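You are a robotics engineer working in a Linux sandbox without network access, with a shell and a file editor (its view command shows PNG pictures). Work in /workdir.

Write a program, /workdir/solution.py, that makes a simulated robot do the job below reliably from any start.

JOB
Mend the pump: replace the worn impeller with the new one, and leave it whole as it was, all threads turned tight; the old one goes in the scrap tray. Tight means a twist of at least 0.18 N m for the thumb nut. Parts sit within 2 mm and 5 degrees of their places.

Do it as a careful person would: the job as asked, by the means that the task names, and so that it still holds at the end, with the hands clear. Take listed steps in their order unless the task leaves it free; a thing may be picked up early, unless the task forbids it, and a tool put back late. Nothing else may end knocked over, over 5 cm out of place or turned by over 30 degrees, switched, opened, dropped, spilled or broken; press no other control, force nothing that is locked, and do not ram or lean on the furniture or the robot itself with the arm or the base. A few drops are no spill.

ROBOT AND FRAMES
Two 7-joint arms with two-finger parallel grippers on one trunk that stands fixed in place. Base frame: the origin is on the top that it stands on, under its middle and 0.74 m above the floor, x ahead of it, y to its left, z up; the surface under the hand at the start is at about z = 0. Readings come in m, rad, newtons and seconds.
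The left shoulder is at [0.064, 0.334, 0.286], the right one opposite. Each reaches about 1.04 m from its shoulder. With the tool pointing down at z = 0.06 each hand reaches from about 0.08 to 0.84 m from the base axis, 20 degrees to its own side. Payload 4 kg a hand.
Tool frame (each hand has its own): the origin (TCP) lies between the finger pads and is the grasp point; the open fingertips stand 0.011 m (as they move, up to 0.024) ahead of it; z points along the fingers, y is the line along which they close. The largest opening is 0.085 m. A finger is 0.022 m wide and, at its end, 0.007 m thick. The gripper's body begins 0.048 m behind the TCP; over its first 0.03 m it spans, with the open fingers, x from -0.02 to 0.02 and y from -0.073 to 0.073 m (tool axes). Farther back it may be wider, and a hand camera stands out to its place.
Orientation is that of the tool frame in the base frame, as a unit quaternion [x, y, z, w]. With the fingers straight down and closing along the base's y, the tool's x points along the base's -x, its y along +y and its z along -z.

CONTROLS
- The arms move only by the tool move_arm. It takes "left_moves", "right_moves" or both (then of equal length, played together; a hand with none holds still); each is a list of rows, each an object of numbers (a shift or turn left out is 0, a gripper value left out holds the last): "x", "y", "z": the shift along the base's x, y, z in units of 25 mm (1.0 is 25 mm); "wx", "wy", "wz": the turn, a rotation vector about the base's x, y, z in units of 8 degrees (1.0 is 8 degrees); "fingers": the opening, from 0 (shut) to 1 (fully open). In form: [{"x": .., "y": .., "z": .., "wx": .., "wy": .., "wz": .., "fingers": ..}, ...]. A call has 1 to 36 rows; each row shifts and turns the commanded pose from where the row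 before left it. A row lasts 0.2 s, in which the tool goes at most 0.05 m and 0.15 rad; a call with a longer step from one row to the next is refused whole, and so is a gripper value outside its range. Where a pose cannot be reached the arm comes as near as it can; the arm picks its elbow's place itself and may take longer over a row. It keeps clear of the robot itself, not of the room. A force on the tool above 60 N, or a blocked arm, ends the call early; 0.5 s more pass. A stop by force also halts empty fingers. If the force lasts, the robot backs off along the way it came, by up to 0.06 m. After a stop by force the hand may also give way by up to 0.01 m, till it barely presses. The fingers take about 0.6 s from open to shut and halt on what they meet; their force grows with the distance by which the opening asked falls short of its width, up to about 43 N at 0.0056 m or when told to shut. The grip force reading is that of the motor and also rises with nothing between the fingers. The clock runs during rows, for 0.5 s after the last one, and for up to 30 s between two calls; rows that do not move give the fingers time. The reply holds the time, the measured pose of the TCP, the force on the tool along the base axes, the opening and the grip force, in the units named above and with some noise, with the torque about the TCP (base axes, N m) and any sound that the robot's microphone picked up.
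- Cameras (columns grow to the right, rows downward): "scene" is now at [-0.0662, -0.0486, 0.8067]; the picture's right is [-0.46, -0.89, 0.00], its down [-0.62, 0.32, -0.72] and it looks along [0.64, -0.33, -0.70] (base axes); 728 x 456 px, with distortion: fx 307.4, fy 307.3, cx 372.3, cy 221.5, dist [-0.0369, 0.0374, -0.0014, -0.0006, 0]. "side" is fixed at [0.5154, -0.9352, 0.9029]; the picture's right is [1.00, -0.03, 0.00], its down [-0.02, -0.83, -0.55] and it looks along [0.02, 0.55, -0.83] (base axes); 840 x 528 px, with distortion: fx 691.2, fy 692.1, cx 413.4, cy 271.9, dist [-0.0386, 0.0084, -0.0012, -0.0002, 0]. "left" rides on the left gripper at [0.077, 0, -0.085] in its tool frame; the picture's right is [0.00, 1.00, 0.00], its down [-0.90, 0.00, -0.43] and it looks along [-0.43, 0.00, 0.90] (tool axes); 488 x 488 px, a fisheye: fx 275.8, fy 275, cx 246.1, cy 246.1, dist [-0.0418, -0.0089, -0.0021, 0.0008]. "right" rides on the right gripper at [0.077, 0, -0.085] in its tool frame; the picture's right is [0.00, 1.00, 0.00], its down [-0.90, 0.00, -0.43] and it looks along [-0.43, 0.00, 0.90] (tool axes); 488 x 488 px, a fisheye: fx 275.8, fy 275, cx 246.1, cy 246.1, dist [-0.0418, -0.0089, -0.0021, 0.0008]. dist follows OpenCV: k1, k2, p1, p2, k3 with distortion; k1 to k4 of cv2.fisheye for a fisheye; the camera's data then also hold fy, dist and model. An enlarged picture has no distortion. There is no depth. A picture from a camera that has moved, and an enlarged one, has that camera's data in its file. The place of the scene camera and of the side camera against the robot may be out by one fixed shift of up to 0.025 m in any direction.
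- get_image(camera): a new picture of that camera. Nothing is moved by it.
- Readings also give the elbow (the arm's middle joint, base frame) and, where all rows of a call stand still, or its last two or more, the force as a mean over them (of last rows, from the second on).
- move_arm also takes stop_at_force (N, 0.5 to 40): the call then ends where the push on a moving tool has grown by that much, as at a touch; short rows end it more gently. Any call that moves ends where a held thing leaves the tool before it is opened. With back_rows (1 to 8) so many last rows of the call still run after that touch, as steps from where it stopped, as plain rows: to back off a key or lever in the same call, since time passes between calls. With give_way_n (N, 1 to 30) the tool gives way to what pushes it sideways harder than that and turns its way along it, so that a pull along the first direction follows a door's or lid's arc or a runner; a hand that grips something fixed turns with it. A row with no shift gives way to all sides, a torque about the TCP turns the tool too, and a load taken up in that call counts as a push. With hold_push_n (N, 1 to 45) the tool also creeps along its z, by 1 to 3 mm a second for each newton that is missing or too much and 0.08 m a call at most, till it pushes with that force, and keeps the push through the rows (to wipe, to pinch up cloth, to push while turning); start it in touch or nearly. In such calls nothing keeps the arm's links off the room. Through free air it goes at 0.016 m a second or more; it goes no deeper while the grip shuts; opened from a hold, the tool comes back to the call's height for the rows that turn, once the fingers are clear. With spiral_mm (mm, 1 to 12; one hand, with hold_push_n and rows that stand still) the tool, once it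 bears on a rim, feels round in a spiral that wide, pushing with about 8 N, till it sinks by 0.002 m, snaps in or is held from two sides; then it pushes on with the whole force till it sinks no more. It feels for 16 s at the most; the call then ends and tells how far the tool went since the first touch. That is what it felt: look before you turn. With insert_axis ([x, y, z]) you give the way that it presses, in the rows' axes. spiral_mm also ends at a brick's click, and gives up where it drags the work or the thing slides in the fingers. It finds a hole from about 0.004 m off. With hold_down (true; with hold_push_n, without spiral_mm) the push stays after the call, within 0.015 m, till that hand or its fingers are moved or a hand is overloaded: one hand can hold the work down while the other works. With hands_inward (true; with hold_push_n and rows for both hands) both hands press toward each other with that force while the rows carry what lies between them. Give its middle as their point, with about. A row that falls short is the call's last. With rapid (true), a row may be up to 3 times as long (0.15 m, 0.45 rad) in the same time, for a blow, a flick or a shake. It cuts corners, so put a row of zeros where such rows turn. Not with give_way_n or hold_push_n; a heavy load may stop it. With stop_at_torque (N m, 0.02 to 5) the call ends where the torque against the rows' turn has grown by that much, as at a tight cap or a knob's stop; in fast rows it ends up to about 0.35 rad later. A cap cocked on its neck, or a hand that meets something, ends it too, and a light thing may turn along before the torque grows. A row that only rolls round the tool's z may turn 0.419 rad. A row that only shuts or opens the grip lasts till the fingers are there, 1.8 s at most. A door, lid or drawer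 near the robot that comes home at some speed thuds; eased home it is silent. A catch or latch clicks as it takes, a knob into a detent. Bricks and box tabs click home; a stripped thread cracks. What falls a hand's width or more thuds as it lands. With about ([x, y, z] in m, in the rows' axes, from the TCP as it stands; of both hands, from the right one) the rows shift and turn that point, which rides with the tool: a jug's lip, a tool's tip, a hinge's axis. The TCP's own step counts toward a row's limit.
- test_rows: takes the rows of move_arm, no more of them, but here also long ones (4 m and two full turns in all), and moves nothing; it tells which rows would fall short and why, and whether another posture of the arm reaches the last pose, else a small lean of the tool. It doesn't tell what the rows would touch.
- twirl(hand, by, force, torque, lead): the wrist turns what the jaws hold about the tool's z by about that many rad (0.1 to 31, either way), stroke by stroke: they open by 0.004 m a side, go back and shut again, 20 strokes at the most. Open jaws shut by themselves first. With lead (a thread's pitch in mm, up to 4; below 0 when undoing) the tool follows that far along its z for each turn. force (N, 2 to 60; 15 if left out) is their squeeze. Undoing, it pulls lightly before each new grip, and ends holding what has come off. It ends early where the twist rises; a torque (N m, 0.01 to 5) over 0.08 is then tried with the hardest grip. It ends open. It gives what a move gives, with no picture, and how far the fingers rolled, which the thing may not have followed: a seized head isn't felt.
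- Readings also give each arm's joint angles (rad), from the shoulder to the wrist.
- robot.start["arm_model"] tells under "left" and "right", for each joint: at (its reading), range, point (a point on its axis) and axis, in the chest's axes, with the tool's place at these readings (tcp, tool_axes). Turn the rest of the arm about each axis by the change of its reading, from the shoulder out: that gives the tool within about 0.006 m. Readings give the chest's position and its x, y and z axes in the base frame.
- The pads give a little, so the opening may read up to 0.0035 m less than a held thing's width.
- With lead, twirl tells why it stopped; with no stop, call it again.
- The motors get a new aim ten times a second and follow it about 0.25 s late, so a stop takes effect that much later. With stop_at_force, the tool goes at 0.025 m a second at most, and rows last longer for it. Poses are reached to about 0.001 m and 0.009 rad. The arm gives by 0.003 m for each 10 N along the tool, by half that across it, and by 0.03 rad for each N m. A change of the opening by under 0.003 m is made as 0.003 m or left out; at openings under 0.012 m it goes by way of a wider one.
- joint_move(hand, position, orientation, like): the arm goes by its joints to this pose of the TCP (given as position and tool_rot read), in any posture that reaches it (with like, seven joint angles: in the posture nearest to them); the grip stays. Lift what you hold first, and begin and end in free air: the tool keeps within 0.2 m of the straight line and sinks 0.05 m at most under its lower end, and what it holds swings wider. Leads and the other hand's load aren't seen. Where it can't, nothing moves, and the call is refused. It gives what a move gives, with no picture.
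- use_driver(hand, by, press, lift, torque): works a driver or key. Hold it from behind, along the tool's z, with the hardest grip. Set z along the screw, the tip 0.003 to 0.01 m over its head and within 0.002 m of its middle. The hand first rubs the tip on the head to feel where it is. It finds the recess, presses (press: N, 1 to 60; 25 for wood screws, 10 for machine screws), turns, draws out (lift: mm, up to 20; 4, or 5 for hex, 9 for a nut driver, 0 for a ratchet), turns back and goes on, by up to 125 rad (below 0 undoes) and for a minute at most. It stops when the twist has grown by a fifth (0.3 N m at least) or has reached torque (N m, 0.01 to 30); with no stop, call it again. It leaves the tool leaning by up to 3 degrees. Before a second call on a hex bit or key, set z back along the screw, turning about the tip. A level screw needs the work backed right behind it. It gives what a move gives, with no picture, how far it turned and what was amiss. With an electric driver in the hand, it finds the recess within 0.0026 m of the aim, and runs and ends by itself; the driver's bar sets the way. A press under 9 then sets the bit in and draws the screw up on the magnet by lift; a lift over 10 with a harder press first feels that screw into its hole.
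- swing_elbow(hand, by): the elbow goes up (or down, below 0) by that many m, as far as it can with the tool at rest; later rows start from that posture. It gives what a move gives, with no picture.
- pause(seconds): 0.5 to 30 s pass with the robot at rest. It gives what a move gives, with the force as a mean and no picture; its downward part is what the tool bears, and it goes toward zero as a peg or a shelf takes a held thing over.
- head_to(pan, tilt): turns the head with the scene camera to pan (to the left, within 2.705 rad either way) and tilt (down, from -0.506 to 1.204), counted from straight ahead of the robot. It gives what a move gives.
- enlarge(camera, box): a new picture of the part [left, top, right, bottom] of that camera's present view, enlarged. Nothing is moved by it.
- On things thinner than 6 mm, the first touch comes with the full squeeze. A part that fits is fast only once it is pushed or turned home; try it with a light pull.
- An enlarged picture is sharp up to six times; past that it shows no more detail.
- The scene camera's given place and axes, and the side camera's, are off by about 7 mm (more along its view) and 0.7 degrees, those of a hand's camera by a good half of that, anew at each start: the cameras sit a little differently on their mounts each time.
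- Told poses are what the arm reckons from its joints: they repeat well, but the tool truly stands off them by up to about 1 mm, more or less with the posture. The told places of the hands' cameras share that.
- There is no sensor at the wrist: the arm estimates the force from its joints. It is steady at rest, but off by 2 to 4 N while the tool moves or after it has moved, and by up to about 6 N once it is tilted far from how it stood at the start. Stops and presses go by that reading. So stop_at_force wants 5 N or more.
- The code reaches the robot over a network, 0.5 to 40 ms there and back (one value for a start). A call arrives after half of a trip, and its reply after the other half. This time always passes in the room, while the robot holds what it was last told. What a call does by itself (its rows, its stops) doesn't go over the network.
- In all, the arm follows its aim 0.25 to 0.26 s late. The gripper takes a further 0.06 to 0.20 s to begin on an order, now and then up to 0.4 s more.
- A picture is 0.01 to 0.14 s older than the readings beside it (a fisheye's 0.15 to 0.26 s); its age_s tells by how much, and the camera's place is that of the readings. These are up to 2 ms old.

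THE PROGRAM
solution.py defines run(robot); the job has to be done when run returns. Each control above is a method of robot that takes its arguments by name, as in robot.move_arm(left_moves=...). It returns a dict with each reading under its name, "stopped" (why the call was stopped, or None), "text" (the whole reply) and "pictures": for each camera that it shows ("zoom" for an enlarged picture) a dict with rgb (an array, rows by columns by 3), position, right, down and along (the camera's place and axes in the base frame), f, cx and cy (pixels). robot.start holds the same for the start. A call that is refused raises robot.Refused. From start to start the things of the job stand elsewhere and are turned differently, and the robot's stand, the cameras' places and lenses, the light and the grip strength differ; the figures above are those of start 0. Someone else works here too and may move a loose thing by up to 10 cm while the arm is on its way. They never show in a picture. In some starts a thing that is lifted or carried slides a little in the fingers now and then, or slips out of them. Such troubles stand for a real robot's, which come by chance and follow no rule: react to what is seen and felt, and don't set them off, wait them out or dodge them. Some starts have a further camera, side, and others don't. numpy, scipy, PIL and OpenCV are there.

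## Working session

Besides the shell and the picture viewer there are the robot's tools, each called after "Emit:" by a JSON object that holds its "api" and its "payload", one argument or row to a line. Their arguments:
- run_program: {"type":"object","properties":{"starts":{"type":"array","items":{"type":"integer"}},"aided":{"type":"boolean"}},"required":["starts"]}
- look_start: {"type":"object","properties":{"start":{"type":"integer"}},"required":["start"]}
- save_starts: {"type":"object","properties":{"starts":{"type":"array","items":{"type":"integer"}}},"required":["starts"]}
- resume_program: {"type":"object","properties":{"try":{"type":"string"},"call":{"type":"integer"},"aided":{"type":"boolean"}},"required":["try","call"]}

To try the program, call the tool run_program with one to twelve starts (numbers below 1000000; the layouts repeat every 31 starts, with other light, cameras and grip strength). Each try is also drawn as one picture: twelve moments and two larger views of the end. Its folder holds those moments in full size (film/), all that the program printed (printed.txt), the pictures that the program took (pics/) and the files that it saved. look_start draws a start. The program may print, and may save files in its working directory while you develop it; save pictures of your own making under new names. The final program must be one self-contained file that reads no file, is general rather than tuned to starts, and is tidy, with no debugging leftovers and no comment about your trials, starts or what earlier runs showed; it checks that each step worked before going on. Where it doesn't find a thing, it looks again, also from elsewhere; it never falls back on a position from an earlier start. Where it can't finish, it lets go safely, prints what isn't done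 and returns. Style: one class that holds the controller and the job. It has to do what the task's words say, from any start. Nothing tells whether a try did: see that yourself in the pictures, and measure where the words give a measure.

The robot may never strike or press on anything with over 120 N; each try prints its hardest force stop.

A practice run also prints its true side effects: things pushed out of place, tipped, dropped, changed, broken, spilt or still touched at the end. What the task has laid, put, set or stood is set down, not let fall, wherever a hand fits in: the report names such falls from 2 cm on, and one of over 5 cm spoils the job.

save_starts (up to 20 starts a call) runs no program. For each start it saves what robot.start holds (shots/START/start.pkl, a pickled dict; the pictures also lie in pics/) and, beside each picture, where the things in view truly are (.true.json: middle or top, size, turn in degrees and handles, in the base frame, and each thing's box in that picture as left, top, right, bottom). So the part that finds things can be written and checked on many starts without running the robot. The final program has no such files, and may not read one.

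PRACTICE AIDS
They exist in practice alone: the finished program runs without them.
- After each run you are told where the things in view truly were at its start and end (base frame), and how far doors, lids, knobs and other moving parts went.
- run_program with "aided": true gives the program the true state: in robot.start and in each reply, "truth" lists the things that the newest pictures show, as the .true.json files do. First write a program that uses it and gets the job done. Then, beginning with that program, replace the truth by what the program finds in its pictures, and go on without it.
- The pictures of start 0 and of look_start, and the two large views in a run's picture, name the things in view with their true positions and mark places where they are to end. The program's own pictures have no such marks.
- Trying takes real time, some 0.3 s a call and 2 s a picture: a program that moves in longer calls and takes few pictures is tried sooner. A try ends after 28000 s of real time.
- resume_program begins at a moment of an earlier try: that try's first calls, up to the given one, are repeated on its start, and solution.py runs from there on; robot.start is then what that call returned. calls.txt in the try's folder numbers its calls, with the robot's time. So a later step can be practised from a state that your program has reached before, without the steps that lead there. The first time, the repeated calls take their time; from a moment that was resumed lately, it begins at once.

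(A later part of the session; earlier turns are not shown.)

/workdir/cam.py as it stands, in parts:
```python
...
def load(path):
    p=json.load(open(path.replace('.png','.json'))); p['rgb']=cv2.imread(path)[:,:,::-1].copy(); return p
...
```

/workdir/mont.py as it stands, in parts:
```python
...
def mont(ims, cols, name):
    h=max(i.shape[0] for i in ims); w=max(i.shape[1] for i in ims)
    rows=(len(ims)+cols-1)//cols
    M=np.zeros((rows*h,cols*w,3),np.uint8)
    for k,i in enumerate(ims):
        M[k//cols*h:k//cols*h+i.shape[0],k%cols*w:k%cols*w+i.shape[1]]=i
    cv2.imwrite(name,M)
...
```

View /workdir/v/m.png

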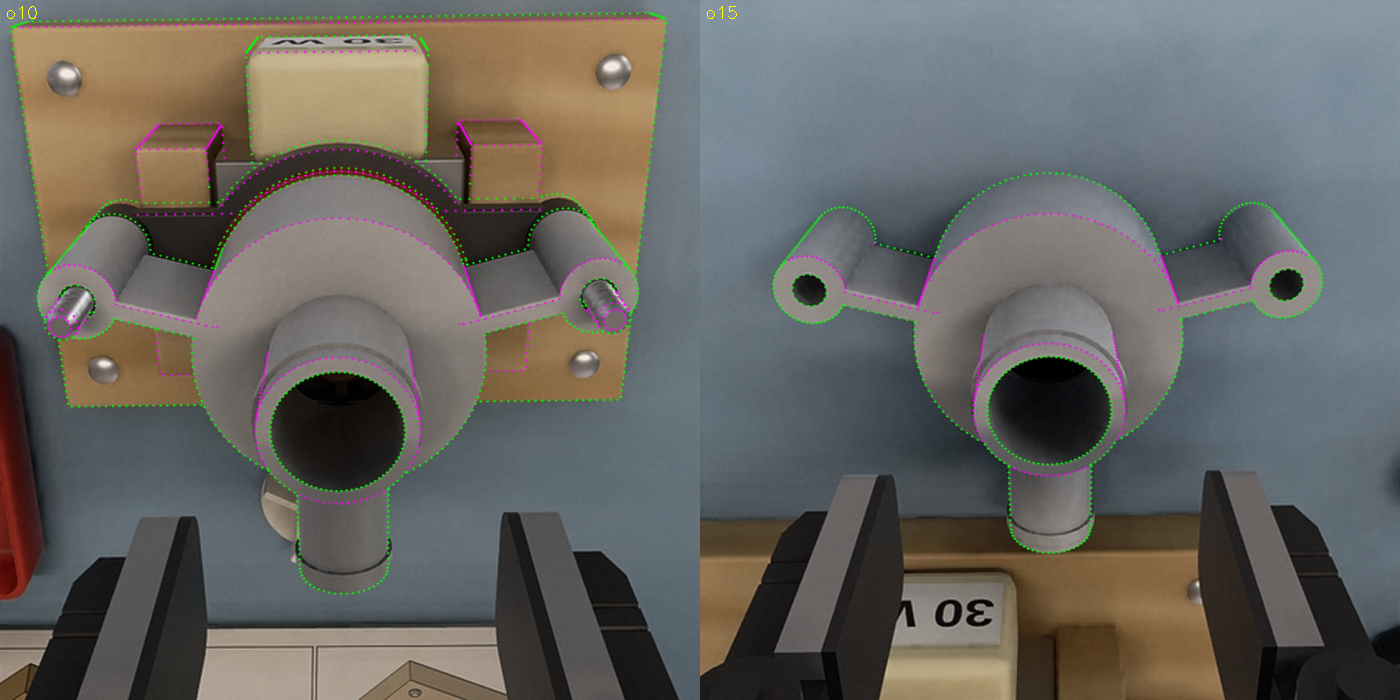

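```bash
cd /workdir; ls; ls runs | tail -20; cat src/a_geom.py
```

```text
base.py
cam.py
dev.py
dimfit.py
dims.json
lst.py
mm.py
models_dev.py
mont.py
pics
runs
shots
solution.py
src
start0
t1.py
t2.py
v
003_start0
004_start0
005_start0
006_start0
007_start0
008_start0
009_start0
010_start0
011_start0
012_start0
013_start0
import cv2
import numpy as np
from scipy.spatial import ConvexHull
from scipy.spatial.transform import Rotation

MM = 0.001
UP = np.array([0.0, 0.0, 1.0])
DOWN = np.diag([-1.0, 1.0, -1.0])


# ---------------------------------------------------------------- frames

def turn(vector):
    """The rotation matrix of a rotation vector."""
    return Rotation.from_rotvec(np.asarray(vector, float)).as_matrix()


def turn_of(matrix):
    """The rotation vector of a rotation matrix."""
    return Rotation.from_matrix(matrix).as_rotvec()


def frame(place=(0, 0, 0), axes=np.eye(3)):
    pose = np.eye(4)
    pose[:3, :3], pose[:3, 3] = axes, place
    return pose


def level(place, yaw=0.0):
    return frame(place, turn(UP * yaw))


def apply(pose, points):
    return np.asarray(points, float) @ pose[:3, :3].T + pose[:3, 3]


def inverse(pose):
    return frame(-pose[:3, :3].T @ pose[:3, 3], pose[:3, :3].T)


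def shifted(pose, by):
    return frame(pose[:3, 3] + by, pose[:3, :3])


def yaw_of(pose):
    return np.arctan2(pose[1, 0] - pose[0, 1], pose[0, 0] + pose[1, 1])


def tilt_of(pose):
    return np.arccos(np.clip(pose[2, 2], -1, 1))


def wrap(angle):
    return (angle + np.pi) % (2 * np.pi) - np.pi


def unit(vectors):
    return vectors / (np.linalg.norm(vectors, axis=-1, keepdims=True) + 1e-12)


def norm(vector):
    return float(np.linalg.norm(vector))


# ---------------------------------------------------------------- solids

def solid(points, colour, marks=True):
    """A convex solid from corner points in mm; `marks` tells whether its edges are fit to measure by."""
    points = np.asarray(points, float) * MM
    hull = ConvexHull(points)
    planes = hull.equations
    face, corner = np.indices(hull.neighbors.shape).reshape(2, -1)
    other = hull.neighbors.ravel()
    real = (face < other) & ((planes[face, :3] * planes[other, :3]).sum(1) < 0.99999)
    face, corner, other = face[real], corner[real], other[real]
    middle = (points.min(0) + points.max(0)) / 2
    return dict(points=points, colour=colour, marks=marks, middle=middle,
                radius=np.linalg.norm(points - middle, axis=1).max(),
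                planes=np.unique(planes.round(7), axis=0),
                ends=np.c_[hull.simplices[face, (corner + 1) % 3], hull.simplices[face, (corner + 2) % 3]],
                sides=np.stack([planes[face, :3], planes[other, :3]], 1))


def block(x, y, z):
    return np.array([(i, j, k) for i in x for j in y for k in z], float)


def drum(*rings, at=(0, 0), sides=40):
    """Corner points of a round body given as (radius, height) rings."""
    angle = np.arange(sides) * 2 * np.pi / sides
    grow = 2 / (1 + np.cos(np.pi / sides))
    return np.vstack([np.c_[at[0] + r * grow * np.cos(angle), at[1] + r * grow * np.sin(angle), np.full(sides, z)]
                      for r, z in rings])


def spun(points, degrees):
    return points @ turn(UP * np.radians(degrees)).T


def cast(origin, rays, bodies):
    """For each ray the distance, colour, normal and body index of the first of (solids, pose) that it meets."""
    depth = np.full(len(rays), np.inf)
    colour, normal = np.zeros((2, len(rays), 3))
    owner = np.full(len(rays), -1)
    for index, (solids, pose) in enumerate(bodies):
        start, ways = apply(inverse(pose), origin), rays @ pose[:3, :3]
        for part in solids:
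            to = part["middle"] - start
            near = np.flatnonzero(to @ to - (ways @ to) ** 2 < part["radius"] ** 2)
            if not len(near):
                continue
            rate = ways[near] @ part["planes"][:, :3].T
            reach = -(part["planes"][:, :3] @ start + part["planes"][:, 3]) / np.where(rate == 0, 1e-12, rate)
            entries = np.where(rate < 0, reach, -np.inf)
            entry = entries.max(1)
            hit = (entry > 0) & (entry < np.where(rate >= 0, reach, np.inf).min(1)) & (entry < depth[near])
            near = near[hit]
            depth[near], colour[near], owner[near] = entry[hit], part["colour"], index
            normal[near] = part["planes"][entries[hit].argmax(1), :3] @ pose[:3, :3].T
    return depth, colour, normal, owner


def distance(points, bodies):
    """For each point a lower bound of its distance from the bodies (below 0 inside)."""
    gap = np.full(len(points), np.inf)
    for solids, pose in bodies:
        local = apply(inverse(pose), points)
        for part in solids:
            gap = np.minimum(gap, (local @ part["planes"][:, :3].T + part["planes"][:, 3]).max(1))
    return gap


def corners(solids):
    return np.vstack([part["points"] for part in solids])


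# ---------------------------------------------------------------- pictures

def picture(data, mount=np.eye(4), fingers=()):
    """A camera's picture with its pose, the correction of its mount and the robot's own bodies in view."""
    axes = Rotation.from_matrix(np.array([data["right"], data["down"], data["along"]], float).T).as_matrix()
    told = frame(data["position"], axes)
    return dict(rgb=np.asarray(data["rgb"], np.float32), told=told, pose=told @ mount, own=list(fingers),
                focal=np.array([data["f"], data.get("fy", data["f"])]), centre=np.array([data["cx"], data["cy"]]),
                dist=np.array(data.get("dist", np.zeros(5)), float), fisheye=data.get("model") == "fisheye")


def project(pic, points):
    local = apply(inverse(pic["pose"]), np.reshape(points, (-1, 3)))
    k = pic["dist"]
    if pic["fisheye"]:
        radius = np.hypot(local[:, 0], local[:, 1]) + 1e-12
        angle = np.arctan2(radius, local[:, 2])
        bent = angle * np.polyval([*k[3::-1], 1], np.minimum(angle, 1.5) ** 2)
        flat = local[:, :2] * (bent / radius)[:, None]
    else:
        flat = np.clip(local[:, :2] / np.maximum(local[:, 2:], 1e-6), -9, 9)
        x, y = flat.T
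        rr = x * x + y * y
        flat = (flat * np.polyval([k[4], k[1], k[0], 1], np.minimum(rr, 3))[:, None]
                + np.c_[2 * k[2] * x * y + k[3] * (rr + 2 * x * x), 2 * k[3] * x * y + k[2] * (rr + 2 * y * y)])
    return flat * pic["focal"] + pic["centre"]


def rays_of(pic, pixels):
    flat = (np.reshape(pixels, (-1, 2)) - pic["centre"]) / pic["focal"]
    if pic["fisheye"]:
        bent = np.linalg.norm(flat, axis=1) + 1e-12
        angle = bent
        for _ in range(8):
            angle = bent / np.polyval([*pic["dist"][3::-1], 1], np.minimum(angle, 1.5) ** 2)
        local = np.c_[flat * (np.sin(angle) / bent)[:, None], np.cos(angle)]
    else:
        flat = cv2.undistortPoints(flat[:, None], np.eye(3), pic["dist"])[:, 0]
        local = unit(np.c_[flat, np.ones(len(flat))])
    return local @ pic["pose"][:3, :3].T


def inside(pic, pixels, margin=2):
    height, width = pic["rgb"].shape[:2]
    within = ((pixels >= margin) & (pixels <= [width - 1 - margin, height - 1 - margin])).all(-1)
    if pic["fisheye"]:
        within &= np.linalg.norm(pixels - pic["centre"], axis=-1) < 0.56 * width - margin
    return within


def sample(image, pixels):
    pixels = np.asarray(pixels, np.float32)
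    return cv2.remap(image, pixels[..., 0], pixels[..., 1], cv2.INTER_LINEAR, borderMode=cv2.BORDER_REPLICATE)


def pixel_size(pic, point):
    return norm(point - pic["pose"][:3, 3]) / pic["focal"][0]


# ---------------------------------------------------------------- fitting a model's edges to pictures

def outline(pic, solids, pose, others, ground):
    """Points on the edges that a body shows in a picture, with their normals and the colour step across them."""
    eye = pic["pose"][:3, 3]
    local_eye = apply(inverse(pose), eye)
    size = pixel_size(pic, apply(pose, solids[0]["middle"]))
    points, ways, source = [], [], []
    for index, part in enumerate(solids):
        if not part["marks"]:
            continue
        a, b = part["points"][part["ends"].T]
        facing = (part["sides"] * (local_eye - a)[:, None]).sum(2) > 0
        crease = (part["sides"][:, 0] * part["sides"][:, 1]).sum(1) < 0.8
        shown = np.flatnonzero((facing[:, 0] != facing[:, 1]) | (facing.all(1) & crease))
        counts = np.ceil(np.linalg.norm(b - a, axis=1)[shown] / (5 * size)).astype(int)
        edge = np.repeat(shown, counts)
        share = (np.arange(len(edge)) - np.repeat(np.cumsum(counts) - counts, counts) + 0.5) / np.repeat(counts, counts)
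        points.append(a[edge] + share[:, None] * (b - a)[edge])
        ways.append(unit(b - a)[edge])
        source.append(np.c_[np.full(len(edge), index), edge, share])
    points, ways = apply(pose, np.vstack(points)), np.vstack(ways) @ pose[:3, :3].T
    pixels = project(pic, points)
    along = project(pic, points + ways * size) - pixels
    keep = inside(pic, pixels, 4) & (np.linalg.norm(along, axis=1) > 0.15)
    bodies = [(solids, pose), *others, *pic["own"]]
    depth = cast(eye, unit(points - eye), bodies)[0]
    keep &= depth > np.linalg.norm(points - eye, axis=1) - 0.25 * MM
    points, pixels, across = points[keep], pixels[keep], unit(along[keep]) @ [[0, 1], [-1, 0]]
    if not len(points):
        return points, pixels, across, np.zeros((0, 3)), np.zeros((0, 3))
    near, far = (cast(eye, rays_of(pic, pixels + side * across), bodies) for side in (-1.2, 1.2))
    for hit in (near, far):
        hit[1][hit[3] < 0] = ground
    step = np.log(far[1] + 15) - np.log(near[1] + 15)
    jump = np.abs(np.minimum(near[0], 9) - np.minimum(far[0], 9)) > 4 * MM + 6 * size
    keep2 = (np.linalg.norm(step, axis=1) > 0.1) | ((near[2] * far[2]).sum(1) < 0.8) | jump
    return points[keep2], pixels[keep2], across[keep2], step[keep2], np.vstack(source)[keep][keep2]


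def edge_offsets(pic, pixels, across, step, reach):
    """How far along its normal each outline point has to go to the best edge within `reach` px, and its weight."""
    span = np.arange(-int(reach) - 2, int(reach) + 3)
    line = pixels[:, None] + span[None, :, None] * across[:, None]
    along = across @ [[0, 1], [-1, 0]]
    profile = sum(sample(pic["rgb"], line + side * along[:, None]) for side in (-2, -1, 0, 1, 2)) / 5
    slope = profile[:, 2:] - profile[:, :-2]
    strength = np.linalg.norm(slope, axis=2)
    contrast = strength / np.sqrt(profile[:, 1:-1].mean(2) + 12)
    expected = np.linalg.norm(step, axis=1) > 0.25
    agree = (unit(slope) * unit(step)[:, None]).sum(2)
    merit = np.sqrt(contrast) * np.where(expected[:, None], np.clip(0.75 + agree, 0.3, 1), 1)
    merit *= np.exp(-0.7 * (span[1:-1] / reach) ** 2)
    peak = (strength[:, 1:-1] >= strength[:, :-2]) & (strength[:, 1:-1] > strength[:, 2:])
    best = np.where(peak, merit[:, 1:-1], 0).argmax(1) + 1
    rows = np.arange(len(best))
    low, mid, high = (strength[rows, best + i] for i in (-1, 0, 1))
    offset = span[1:-1][best] + np.clip(0.5 * (low - high) / (low - 2 * mid + high - 1e-6), -0.5, 0.5)
    weight = np.clip((contrast[rows, best] - 0.5) / 2.5, 0, 1) * peak.any(1) * np.where(expected, 1, 0.5)
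    return offset, weight, expected


def fit(solids, pose, pics, sigma, ground, others=(), reach=4 * MM, mount=None):
    """Fits a body's pose to its edges in the pictures.

    sigma: how far the pose may be off (x, y, z, turns about x, y, z). With `mount`, the camera's mount
    is fitted as well, in place. Returns the pose and the share of the outline that lies on an edge.
    """
    prior, moved = pose, np.zeros(12)
    spread = np.r_[sigma, [4 * MM] * 3, [0.008] * 3] if mount is not None else np.r_[sigma, [1e-9] * 6]
    share = 0.0
    for shrink in (1, 1, 0.6, 0.4, 0.25, 0.15, 0.1, 0):
        rows, gaps, weights, widths, sure = [], [], [], [], []
        for pic in pics:
            points, pixels, across, step, _ = outline(pic, solids, pose, others, ground)
            if len(points) < 8:
                continue
            size = pixel_size(pic, points.mean(0))
            width = max(3.0, reach * shrink / size)
            offset, weight, expected = edge_offsets(pic, pixels, across, step, width)
            pull = np.stack([((project(pic, points + d) - pixels) * across).sum(1) for d in np.eye(3) * 1e-5], 1) / 1e-5
            seen, local_pull = apply(inverse(pic["pose"]), points), pull @ pic["pose"][:3, :3]
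            rows.append(np.c_[pull, np.cross(points - pose[:3, 3], pull), -local_pull, -np.cross(seen, local_pull)])
            gaps.append(offset)
            weights.append(weight)
            widths.append(np.full(len(offset), width))
            sure.append((np.abs(offset) < max(1.2, 0.45 * MM / size))[expected] * (weight[expected] > 0.15))
        if not rows:
            return prior, 0.0
        rows, gaps, weights, widths, sure = (np.concatenate(x) for x in (rows, gaps, weights, widths, sure))
        share = sure.sum() / max(len(sure), 25)
        change = np.zeros(12)
        for soft in (1.0, 0.6, 0.4, 0.3, 0.25):
            trust = weights / (1 + ((gaps - rows @ change) / (soft * widths)) ** 2) ** 2 / (0.5 * widths) ** 2
            scaled = rows * spread
            change = spread * np.linalg.solve(scaled.T @ (scaled * trust[:, None]) + np.eye(12),
                                              scaled.T @ (gaps * trust) - moved / spread)
        moved += change
        pose = frame(pose[:3, 3] + change[:3], turn(change[3:6]) @ pose[:3, :3])
        if mount is not None:
            mount[:] = mount @ frame(change[6:9], turn(change[9:]))
            for pic in pics:
                pic["pose"] = pic["told"] @ mount
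    return pose, share
```

```bash
cd /workdir; cat dev.py models_dev.py; cat dims.json; cat base.py; cat mm.py mont.py
```

```text
import sys,json,pickle,glob
exec(open('/workdir/src/a_geom.py').read())
from mont import mont
def loadpng(path):
    p=json.load(open(path.replace('.png','.json'))); p['rgb']=cv2.imread(path)[:,:,::-1].copy(); return p
TABLE=np.array([110,132,152.])
def overlay(pic,bodies,scale=2,others=()):
    im=cv2.resize(pic['rgb'][:,:,::-1].astype(np.uint8),None,fx=scale,fy=scale,interpolation=cv2.INTER_CUBIC)
    for i,(s,p) in enumerate(bodies):
        pts,px,ac,step,_=outline(pic,s,p,[b for j,b in enumerate(bodies) if j!=i]+list(others),TABLE)
        for q,st in zip(px,step):
            cv2.circle(im,tuple(np.round(((q+.5)*scale-.5)*8).astype(int)),8,(0,255,0) if norm(st)>.25 else (255,0,255),-1,cv2.LINE_AA,3)
    return im
WOOD,BLACK,GREY,RED,CREAM,BROWN,STEEL,PAPER,HOLE=(170,128,78),(48,45,44),(145,145,148),(150,32,24),(185,175,155),(120,72,34),(160,156,152),(185,178,165),(22,20,20)
DIM=dict(bx=75,by0=-50,by1=50,bz=12,sx=64,sy0=-38,sy1=38,
 kx0=23,kx1=38,ky0=-25,ky1=25,kz=42, cx=18,cy0=-44,cy1=-20,cz=48,
 br=33,bz1=72,armw=7,armz=71,bossr=7.5,bossz=75,stx=50.2,sty=-13.46,stz=123,
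 gr=30,gi=25.5,gz=75,spr=24.5,spz=79,wr=6,shr=2.5,shz=92,
 hr=29.5,hz=38,ir=13,beadr=14,b0=57,b1=60,iz=64,bore=10.5,slr=7,slz=34,slh=3.5,ribz=30,outr=10,outz=22,outy=60,
 nr=13,ni=12.2,nz=14,nh=3.2, dr=20,dz=2,hubr=7,hubz=25,vr=19.5,vz=15,vt=1.2,
 tx=60,ty=45,tz=25,tc=5)
def build(d):
    g=type('o',(),d)
    studs=[(-g.stx,g.sty),(g.stx,g.sty)]
    base=[solid(block((-g.bx,g.bx),(g.by0,g.by1),(0,g.bz)),WOOD),
      solid(block((-g.cx,g.cx),(g.cy0,g.cy1),(18,g.cz)),(190,175,130)),
      solid(block((-g.kx0,g.kx0),(-20,20),(12,50)),(80,76,76),False),
      solid(drum((g.br,62),(g.br,g.bz1)),BLACK),
      solid(drum((g.gr,72),(g.gr,g.gz)),RED),
      solid(drum((g.gi,74),(g.gi,g.gz+.05)),HOLE),
      solid(drum((g.spr,74),(g.spr,g.spz)),BLACK,False),
      solid(drum((g.wr,78),(g.wr,g.spz+.5),sides=20),STEEL),
      solid(drum((g.shr,78),(g.shr,g.shz-.8),(g.shr-.8,g.shz),sides=16),STEEL)]
    for s,(x,y) in zip((-1,1),studs):
        base+=[solid(block((s*g.kx0,s*g.kx1),(g.ky0,g.ky1),(g.bz,g.kz)),WOOD),
          solid(block((0,x),(y-g.armw,y+g.armw),(64,g.armz)),BLACK),
          solid(drum((g.bossr,64),(g.bossr,g.bossz),at=(x,y),sides=20),BLACK),
          solid(drum((3,74),(3,g.stz-1),(2,g.stz),at=(x,y),sides=16),STEEL)]
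    hous=[solid(drum((g.hr,0),(g.hr,g.hz)),GREY),solid(drum((g.ir,30),(g.ir,g.iz)),GREY),solid(drum((g.beadr,g.b0),(g.beadr,g.b1)),GREY),
      solid(drum((g.bore,60),(g.bore,g.iz+.05)),HOLE),
      solid(drum((g.outr,20),(g.outr,g.outy),at=(0,-g.outz),sides=24)@turn([-np.pi/2,0,0]).T,GREY)]
    for s,(x,y) in zip((-1,1),studs):
        hous+=[solid(drum((g.slr,0),(g.slr,g.slz),at=(x,y),sides=24),GREY),solid(drum((g.slh,30),(g.slh,g.slz+.05),at=(x,y),sides=16),HOLE),
          solid(spun(block((s*25,s*47),(-1.5,1.5),(2,g.ribz)),-15*s),GREY)]
    a=np.radians([-15,0,15,165,180,195]); r=np.array([g.ni,g.nr,g.ni]*2)
    lobe=np.vstack([np.c_[r*np.cos(a),r*np.sin(a),np.full(6,z)] for z in (0,g.nz)])
    nut=[solid(spun(lobe,k),BLACK) for k in range(0,180,30)]+[solid(drum((g.nh,1),(g.nh,g.nz+.05),sides=12),HOLE)]
    def imp(c): return [solid(drum((g.dr,0),(g.dr,g.dz)),c),solid(drum((g.hubr,1),(g.hubr,g.hubz),sides=24),c)]+[solid(spun(block((-g.vr,g.vr),(-g.vt,g.vt),(1,g.vz)),k),c) for k in (0,90)]
    tray=[solid(np.vstack([block((-g.tx+u,g.tx-u),(-g.ty+g.tc-u,g.ty-g.tc+u),(0,g.tz)) for u in (0,g.tc)]),RED)]
    return dict(base=base,housing=hous,nut=nut,new=imp(CREAM),worn=imp(BROWN),tray=tray)
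{"bx": 85.54590582688031, "by0": -55.2988642946906, "by1": 55.403744611225356, "bz": 16.5642313931287, "sx": 64, "sy0": -38, "sy1": 38, "kx0": 32.07516290637555, "kx1": 49.08249446578201, "ky0": -30.027910752993094, "ky1": 30.161386023375474, "kz": 48.897043203925875, "cx": 20.93973966112527, "cy0": -52.215659478249975, "cy1": -20, "cz": 51.343631325554185, "br": 34.30846227190258, "bz1": 72, "armw": 6.818709197092863, "armz": 73.86995193209796, "bossr": 7.750045808182554, "bossz": 76.25104171550397, "stx": 50, "sty": -14, "stz": 123.31921510245506, "gr": 30.297617992503763, "gi": 26.285269727599456, "gz": 75, "spr": 24.5, "spz": 79.50503094582044, "wr": 6.097984837336803, "shr": 2.5265334089610145, "shz": 94.02548970245711, "hr": 29.35428976911939, "hz": 33.86437949189991, "ir": 14.206165849111642, "beadr": 14.081923381821529, "b0": 59.67781373204737, "b1": 60.345503947841095, "iz": 64, "bore": 11.562772925124477, "slr": 7.523950905554444, "slz": 35.90737230271799, "slh": 3.558658669834264, "ribz": 34.82420542382724, "outr": 10.661209857555532, "outz": 17.14009032855733, "outy": 61.92782370043562, "nr": 12.1, "ni": 13.225277877027438, "nz": 14, "nh": 3.231187548256719, "dr": 20.16682377721118, "dz": 3.009991438268489, "hubr": 7.08905025891198, "hubz": 25, "vr": 19.993189431478978, "vz": 14.369027983511906, "vt": 1.2066467089431756, "tx": 59.51767125596284, "ty": 44.14550602232266, "tz": 25, "tc": 3.6217926488449455, "mh0": 1.0157797024478654, "mh1": -1.4279011292521042, "mh2": -3.1386391361531203, "mh3": -2.5945009549216573, "mh4": -1.5884515786990723, "mh5": 6.900113104332643, "ms0": -4.302967848862628, "ms1": 17.32808492117232, "ms2": -13.403833192568417, "ms3": 2.438942040465902, "ms4": 6.083796205160718, "ms5": -2.499269304020304, "Px": 523.26, "Py": -452.55, "Ix":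 599.6541247971861, "Iy": -389.1964102213395, "Ia": 107.59066078405836, "Tx": 694.4979349038989, "Ty": -514.4621732159513, "Ta": -46.09919812029793, "H2x": 412.90873997151584, "H2y": -519.1418556471351, "H2a": -45.131713136614046, "N2x": 424.5664100835218, "N2y": -352.7666124200687, "N2a": 134.56811329457335, "Wz": 79.6074405858158, "v0_0": -0.19569324485499487, "v0_1": 0.06075281028250075, "v0_2": -0.3054120701284034, "v0_3": -0.42012312350992875, "v0_4": -0.477004975065065, "v0_5": -0.07426652534327713, "v1_0": -0.273607283616215, "v1_1": -0.48747196883832117, "v1_2": 0.06936365937676596, "v1_3": -0.2782300290632941, "v1_4": -0.16191525886604247, "v1_5": -0.3785157757538454, "v2_0": 0.016976785071751647, "v2_1": 0.11650556222974297, "v2_2": 0.1898153159887968, "v2_3": -0.05795113837658999, "v2_4": 0.10434731849699178, "v2_5": 0.3689436644237414, "v3_0": 0.3361648837613588, "v3_1": -0.09880460139166668, "v3_2": 0.3378058300252214, "v3_3": -0.7846988680760416, "v3_4": -0.26342552586815415, "v3_5": 0.47676964528405225, "v4_0": -0.12002814747644042, "v4_1": 0.390641656741413, "v4_2": -0.6396291272978925, "v4_3": -0.295325343877643, "v4_4": -0.4233302027985846, "v4_5": -0.23673359715738512, "v5_0": -0.19502120979503088, "v5_1": -0.04123184351049823, "v5_2": -0.44162370172425214, "v5_3": 0.09771753603842766, "v5_4": -0.08326734438099921, "v5_5": 0.010007853664956157, "v6_0": 0.12247321439774632, "v6_1": 0.3053406135654862, "v6_2": -0.17449229642925784, "v6_3": -0.21657716413376293, "v6_4": 0.010695391611023902, "v6_5": 0.08792821616429597, "v7_0": 0.03716991828492836, "v7_1": 0.28047697188179194, "v7_2": 0.4363264552556365, "v7_3": -0.30751682431813154, "v7_4": 0.04602363521920418, "v7_5": -0.024095730227897023, "v8_0": 0.09828723603987617, "v8_1": 0.426044674815136, "v8_2":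 -0.06461239024380575, "v8_3": -0.3095634059605198, "v8_4": 0.0035855885454913836, "v8_5": -0.15941094781380827, "v9_0": 0.0908995544674813, "v9_1": 0.5430907381442253, "v9_2": 0.03972964510069469, "v9_3": 0.21731545094694835, "v9_4": -0.031047799153359142, "v9_5": -0.1060466814613107, "v10_0": 1.3962130803191577, "v10_1": 0.22269877418469147, "v10_2": -0.10336836388669816, "v10_3": -0.013018031042209922, "v10_4": 0.4397052095263326, "v10_5": 0.10764871673851872, "v11_0": 0.16965925643234178, "v11_1": -0.004370389049574984, "v11_2": 0.21161836656587565, "v11_3": 0.8173032932826104, "v11_4": 0.5507202363819163, "v11_5": -0.206096362922765, "v12_0": 0.021996629612398993, "v12_1": -0.27034040390471964, "v12_2": -0.0029372754123373306, "v12_3": -0.1025334193279547, "v12_4": -0.01117817343914825, "v12_5": 0.06115316048845553, "v13_0": 0.13525294987174938, "v13_1": -0.23624751924459547, "v13_2": 0.41100845776799616, "v13_3": 1.4833352173960916, "v13_4": 0.14814170298090149, "v13_5": -0.1836211213664463, "v14_0": -0.11302351487798998, "v14_1": -0.2704719260833237, "v14_2": -0.03658089340821068, "v14_3": -0.11359807811863977, "v14_4": 0.0422677341481037, "v14_5": 0.04458612100235338, "v15_0": -0.0028890293202750873, "v15_1": -0.21119069038477506, "v15_2": 0.4319531200139, "v15_3": -0.027219074162333844, "v15_4": 0.2588143557818752, "v15_5": 0.12594080991647197, "v16_0": 0.00040931942302584927, "v16_1": 0.0242562575052485, "v16_2": -0.052904762176855975, "v16_3": -0.08122551452081736, "v16_4": 0.0009002089359054326, "v16_5": -0.00041582805065187763, "v17_0": -1.5257488094260896, "v17_1": -0.7456514071885069, "v17_2": -0.30595111325595714, "v17_3": 0.39600535339796494, "v17_4": -0.15250364566363117, "v17_5": 0.08690853354330136}import numpy as np, pickle, cv2
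from scipy.spatial.transform import Rotation as Rot
DOWN=np.diag([-1.,1,-1])
def Rz(a): return Rot.from_rotvec([0,0,a]).as_matrix()
def down(yaw): return Rz(yaw)@DOWN
def wrap(a): return (a+np.pi)%(2*np.pi)-np.pi
def project(p,X):
    X=np.asarray(X,float).reshape(-1,3); c=(X-np.array(p['position']))@np.array([p['right'],p['down'],p['along']],float).T
    if p.get('model')=='fisheye':
        r=np.hypot(c[:,0],c[:,1])+1e-12; th=np.arctan2(r,c[:,2]); k=p['dist']
        td=th*(1+k[0]*th**2+k[1]*th**4+k[2]*th**6+k[3]*th**8)
        return np.c_[p['f']*td*c[:,0]/r+p['cx'],p['fy']*td*c[:,1]/r+p['cy']]
    return c[:,:2]/c[:,2:]*p['f']+[p['cx'],p['cy']]
class C:
    def __init__(s,robot,hand='right'):
        s.r=robot; s.h=hand; s.last=robot.start
        if 't' not in s.last: s.last=robot.pause(seconds=.5)
        s.sync(); s.yw=None
        s.lens=dict(model='fisheye',f=275.8,fy=275.,cx=246.1,cy=246.1,dist=[-0.0418,-0.0089,-0.0021,0.0008])
    def sync(s): s.cp=s.pos; s.cR=s.R
    def keep(s,r):
        if 't' in r: s.last=r
        return r
    @property
    def pos(s): return np.array(s.last[s.h+'_position'])
    @property
    def R(s): return Rot.from_quat(s.last[s.h+'_tool_rot']).as_matrix()
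    @property
    def yaw(s):
        M=s.cR@DOWN; return np.arctan2(M[1,0],M[0,0])
    @property
    def j7(s): return s.last[s.h+'_joint angles'][6]*(1 if s.h=='right' else -1)
    def show(s,tag=''):
        l=s.last;h=s.h
        extra=[x for x in l['text'].split('\n') if not x.startswith(('left_','right_','chest','head','t:','right joints','left joints'))]
        M=s.R
        print(tag,'t',l['t'],l[h+'_position'],'tilt',np.degrees(M[:2,2]).round(1),'yaw %.1f'%np.degrees(np.arctan2(-M[1,0],-M[0,0])),'F',l[h+'_ft_force'],'T',l[h+'_wrist_torque'],'w',l[h+'_gripper_width'],'gf',l[h+'_finger_force'],'j7',l[h+'_joint angles'][6],(l['stopped'] or '')[:70],[e for e in extra if not e.startswith('stopped')] or '')
    def rows(s,d,w=(0,0,0),n=1,fingers=None):
        d=np.array(d,float)/n/.025; w=np.degrees(np.array(w,float))/n/8
        row=dict(x=d[0],y=d[1],z=d[2],wx=w[0],wy=w[1],wz=w[2]); row={k:float(v) for k,v in row.items()}
        if fingers is not None: row['fingers']=fingers
        return [dict(row) for _ in range(n)]
    def send(s,rows,**k):
        r=s.keep(s.r.move_arm(**{s.h+'_moves':rows},**k))
        for q in rows:
            s.cp=s.cp+.025*np.array([q.get(a,0) for a in 'xyz'])
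            s.cR=Rot.from_rotvec(np.radians(8)*np.array([q.get('w'+a,0) for a in 'xyz'])).as_matrix()@s.cR
        if r['stopped'] or 'hold_push_n' in k or 'give_way_n' in k: s.sync()
        return r
    def go(s,p,yaw=None,step=.03,fingers=None,**k):
        d=np.array(p)-s.cp; turn=0
        if yaw is not None:
            turn=wrap(s.j7+wrap(yaw-s.yaw))-s.j7
            if abs(turn)>1: s.roll(turn); turn=0
        w=np.zeros(3) if yaw is None else Rot.from_matrix(down(yaw)@s.cR.T).as_rotvec()
        n=int(max(1,np.ceil(np.linalg.norm(d)/step),np.ceil(np.linalg.norm(w)/.14)))
        r=s.send(s.rows(d,w,n,fingers),**k)
        if not k and np.linalg.norm(s.pos-p)>.003: s.show('SHORT'); raise SystemExit
        return r
    def roll(s,a,step=.4,**k):
        return s.send(s.rows([0,0,0],-s.cR[:,2]*a,int(np.ceil(abs(a)/step))),**k)
    def grip(s,w): return s.send([{'fingers':float(np.clip(w/.085,0,1))}])
    def twirl(s,**k):
        r=s.keep(s.r.twirl(hand=s.h,**k)); s.sync(); s.show('twirl'); return r
    def truth(s,names=('thumb nut',),cam='side'):
        r=s.r.get_image(camera=cam); print('   TRUTH',[(t['name'],t['centre'],t['yaw'],t['tilt']) for t in r['truth'] if t['name'] in names and 'centre' in t]); return r['truth']
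    def zoom(s,X,half):
        R=s.R; a=np.array([-.43,0,.903]); dn=np.array([-.903,0,-.43])
        p=dict(s.lens,position=s.pos+R@[.077,0,-.085],right=R[:,1],down=R@dn,along=R@a)
        u,v=project(p,X)[0]; u=np.clip(u,half,487-half); v=np.clip(v,half,487-half)
        return s.r.enlarge(camera=s.h,box=[int(u-half),int(v-half),int(u+half),int(v+half)])
    def side(s,X,half):
        p=dict(position=[0.5154,-0.9352,0.9029],right=[0.9996,-0.0292,0.],down=[-0.0244,-0.8339,-0.5514],along=[0.0161,0.5512,-0.8342],f=691.2,cx=413.4,cy=271.9)
        u,v=project(p,X)[0]
        return s.r.enlarge(camera='side',box=[int(u-half*1.6),int(v-half),int(u+half*1.6),int(v+half)])
import sys,cv2
from mont import mont
cols=int(sys.argv[1]); h=int(sys.argv[2]); ims=[]
for f in sys.argv[3:]:
    im=cv2.imread(f)
    if h: im=cv2.resize(im,(int(im.shape[1]*h/im.shape[0]),h),interpolation=cv2.INTER_AREA)
    cv2.putText(im,f.split('/')[-1][:-4],(5,18),0,0.55,(0,255,255),1); ims.append(im)
mont(ims,cols,'v/m.png')
import pickle, cv2, numpy as np, sys
def mont(ims, cols, name):
    h=max(i.shape[0] for i in ims); w=max(i.shape[1] for i in ims)
    rows=(len(ims)+cols-1)//cols
    M=np.zeros((rows*h,cols*w,3),np.uint8)
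    for k,i in enumerate(ims):
        M[k//cols*h:k//cols*h+i.shape[0],k%cols*w:k%cols*w+i.shape[1]]=i
    cv2.imwrite(name,M)
if __name__=='__main__':
    for cam in ['side','scene']:
      for g in range(0,31,12):
        ims=[]
        for s in range(g,min(31,g+12)):
            d=pickle.load(open(f'shots/{s}/start.pkl','rb'))
            im=d['pictures'][cam]['rgb'][:,:,::-1].copy()
            im=cv2.resize(im,(630,396))
            cv2.putText(im,str(s),(5,25),0,0.8,(0,255,255),2)
            ims.append(im)
        mont(ims,3,f'v/{cam}{g}.png')
```

View /workdir/start0/pics/000_scene.png

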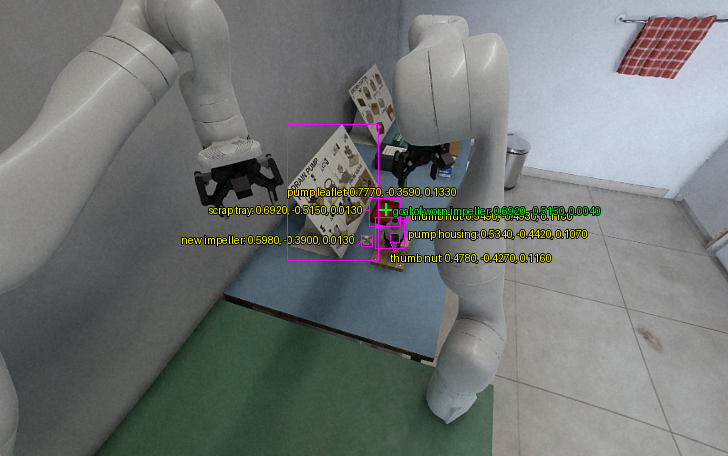

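View /workdir/start0/pics/000_right.png

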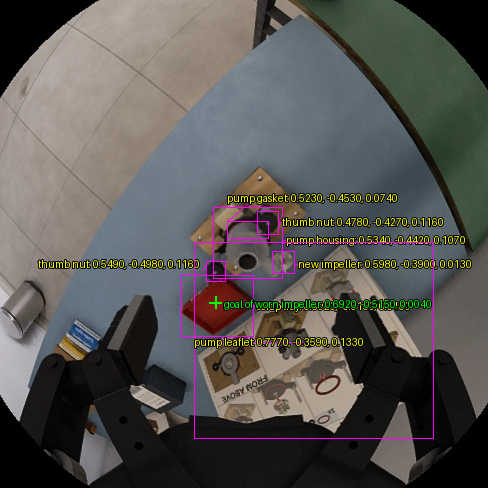

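```bash
cd /workdir; cat lst.py; python3 - <<'E'
import pickle,json,glob,numpy as np,cv2
from mont import mont
ims=[]
for s in range(31):
    d=pickle.load(open(f'shots/{s}/start.pkl','rb'))
    h='left' if s==2 else 'right'
    T={}
    for f in glob.glob(f'shots/{s}/pics/*.true.json'):
        for t in json.load(open(f)):
            T.setdefault(t['name'],t)
    print(s,np.round(d[h+'_position'],3),d[h+'_tool_rot'],list(d['pictures']),d['head pan, tilt'],{k:(v.get('centre'),v.get('yaw')) for k,v in T.items() if k in('pump gasket','new impeller','scrap tray')})
    im=d['pictures'][h]['rgb'][:,:,::-1].copy(); im=cv2.resize(im,(300,300),interpolation=cv2.INTER_AREA)
    cv2.putText(im,str(s),(5,20),0,.6,(0,255,255),2); ims.append(im)
mont(ims[:30],6,'v/m.png')
print([k for k in d])
E
```

```text
import pickle, json, glob, os
for s in range(31):
    d=pickle.load(open(f'shots/{s}/start.pkl','rb'))
    T={}
    for f in glob.glob(f'shots/{s}/pics/*.true.json'):
        for t in json.load(open(f))['things']:
            if 'centre' in t:
                T[(t['name'],tuple(t['centre']))]=t
    print('==',s,list(d['pictures']),'L',d['left_position'],'R',d['right_position'],d['head pan, tilt'],d['chest position'])
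    for k in sorted(T):
        t=T[k]; print('   ',t['name'],t['centre'],t['size'],t['yaw'],t['tilt'],t['foot_top_z'])Traceback (most recent call last):
  File "<stdin>", line 10, in <module>
TypeError: string indices must be integers, not 'str'
```

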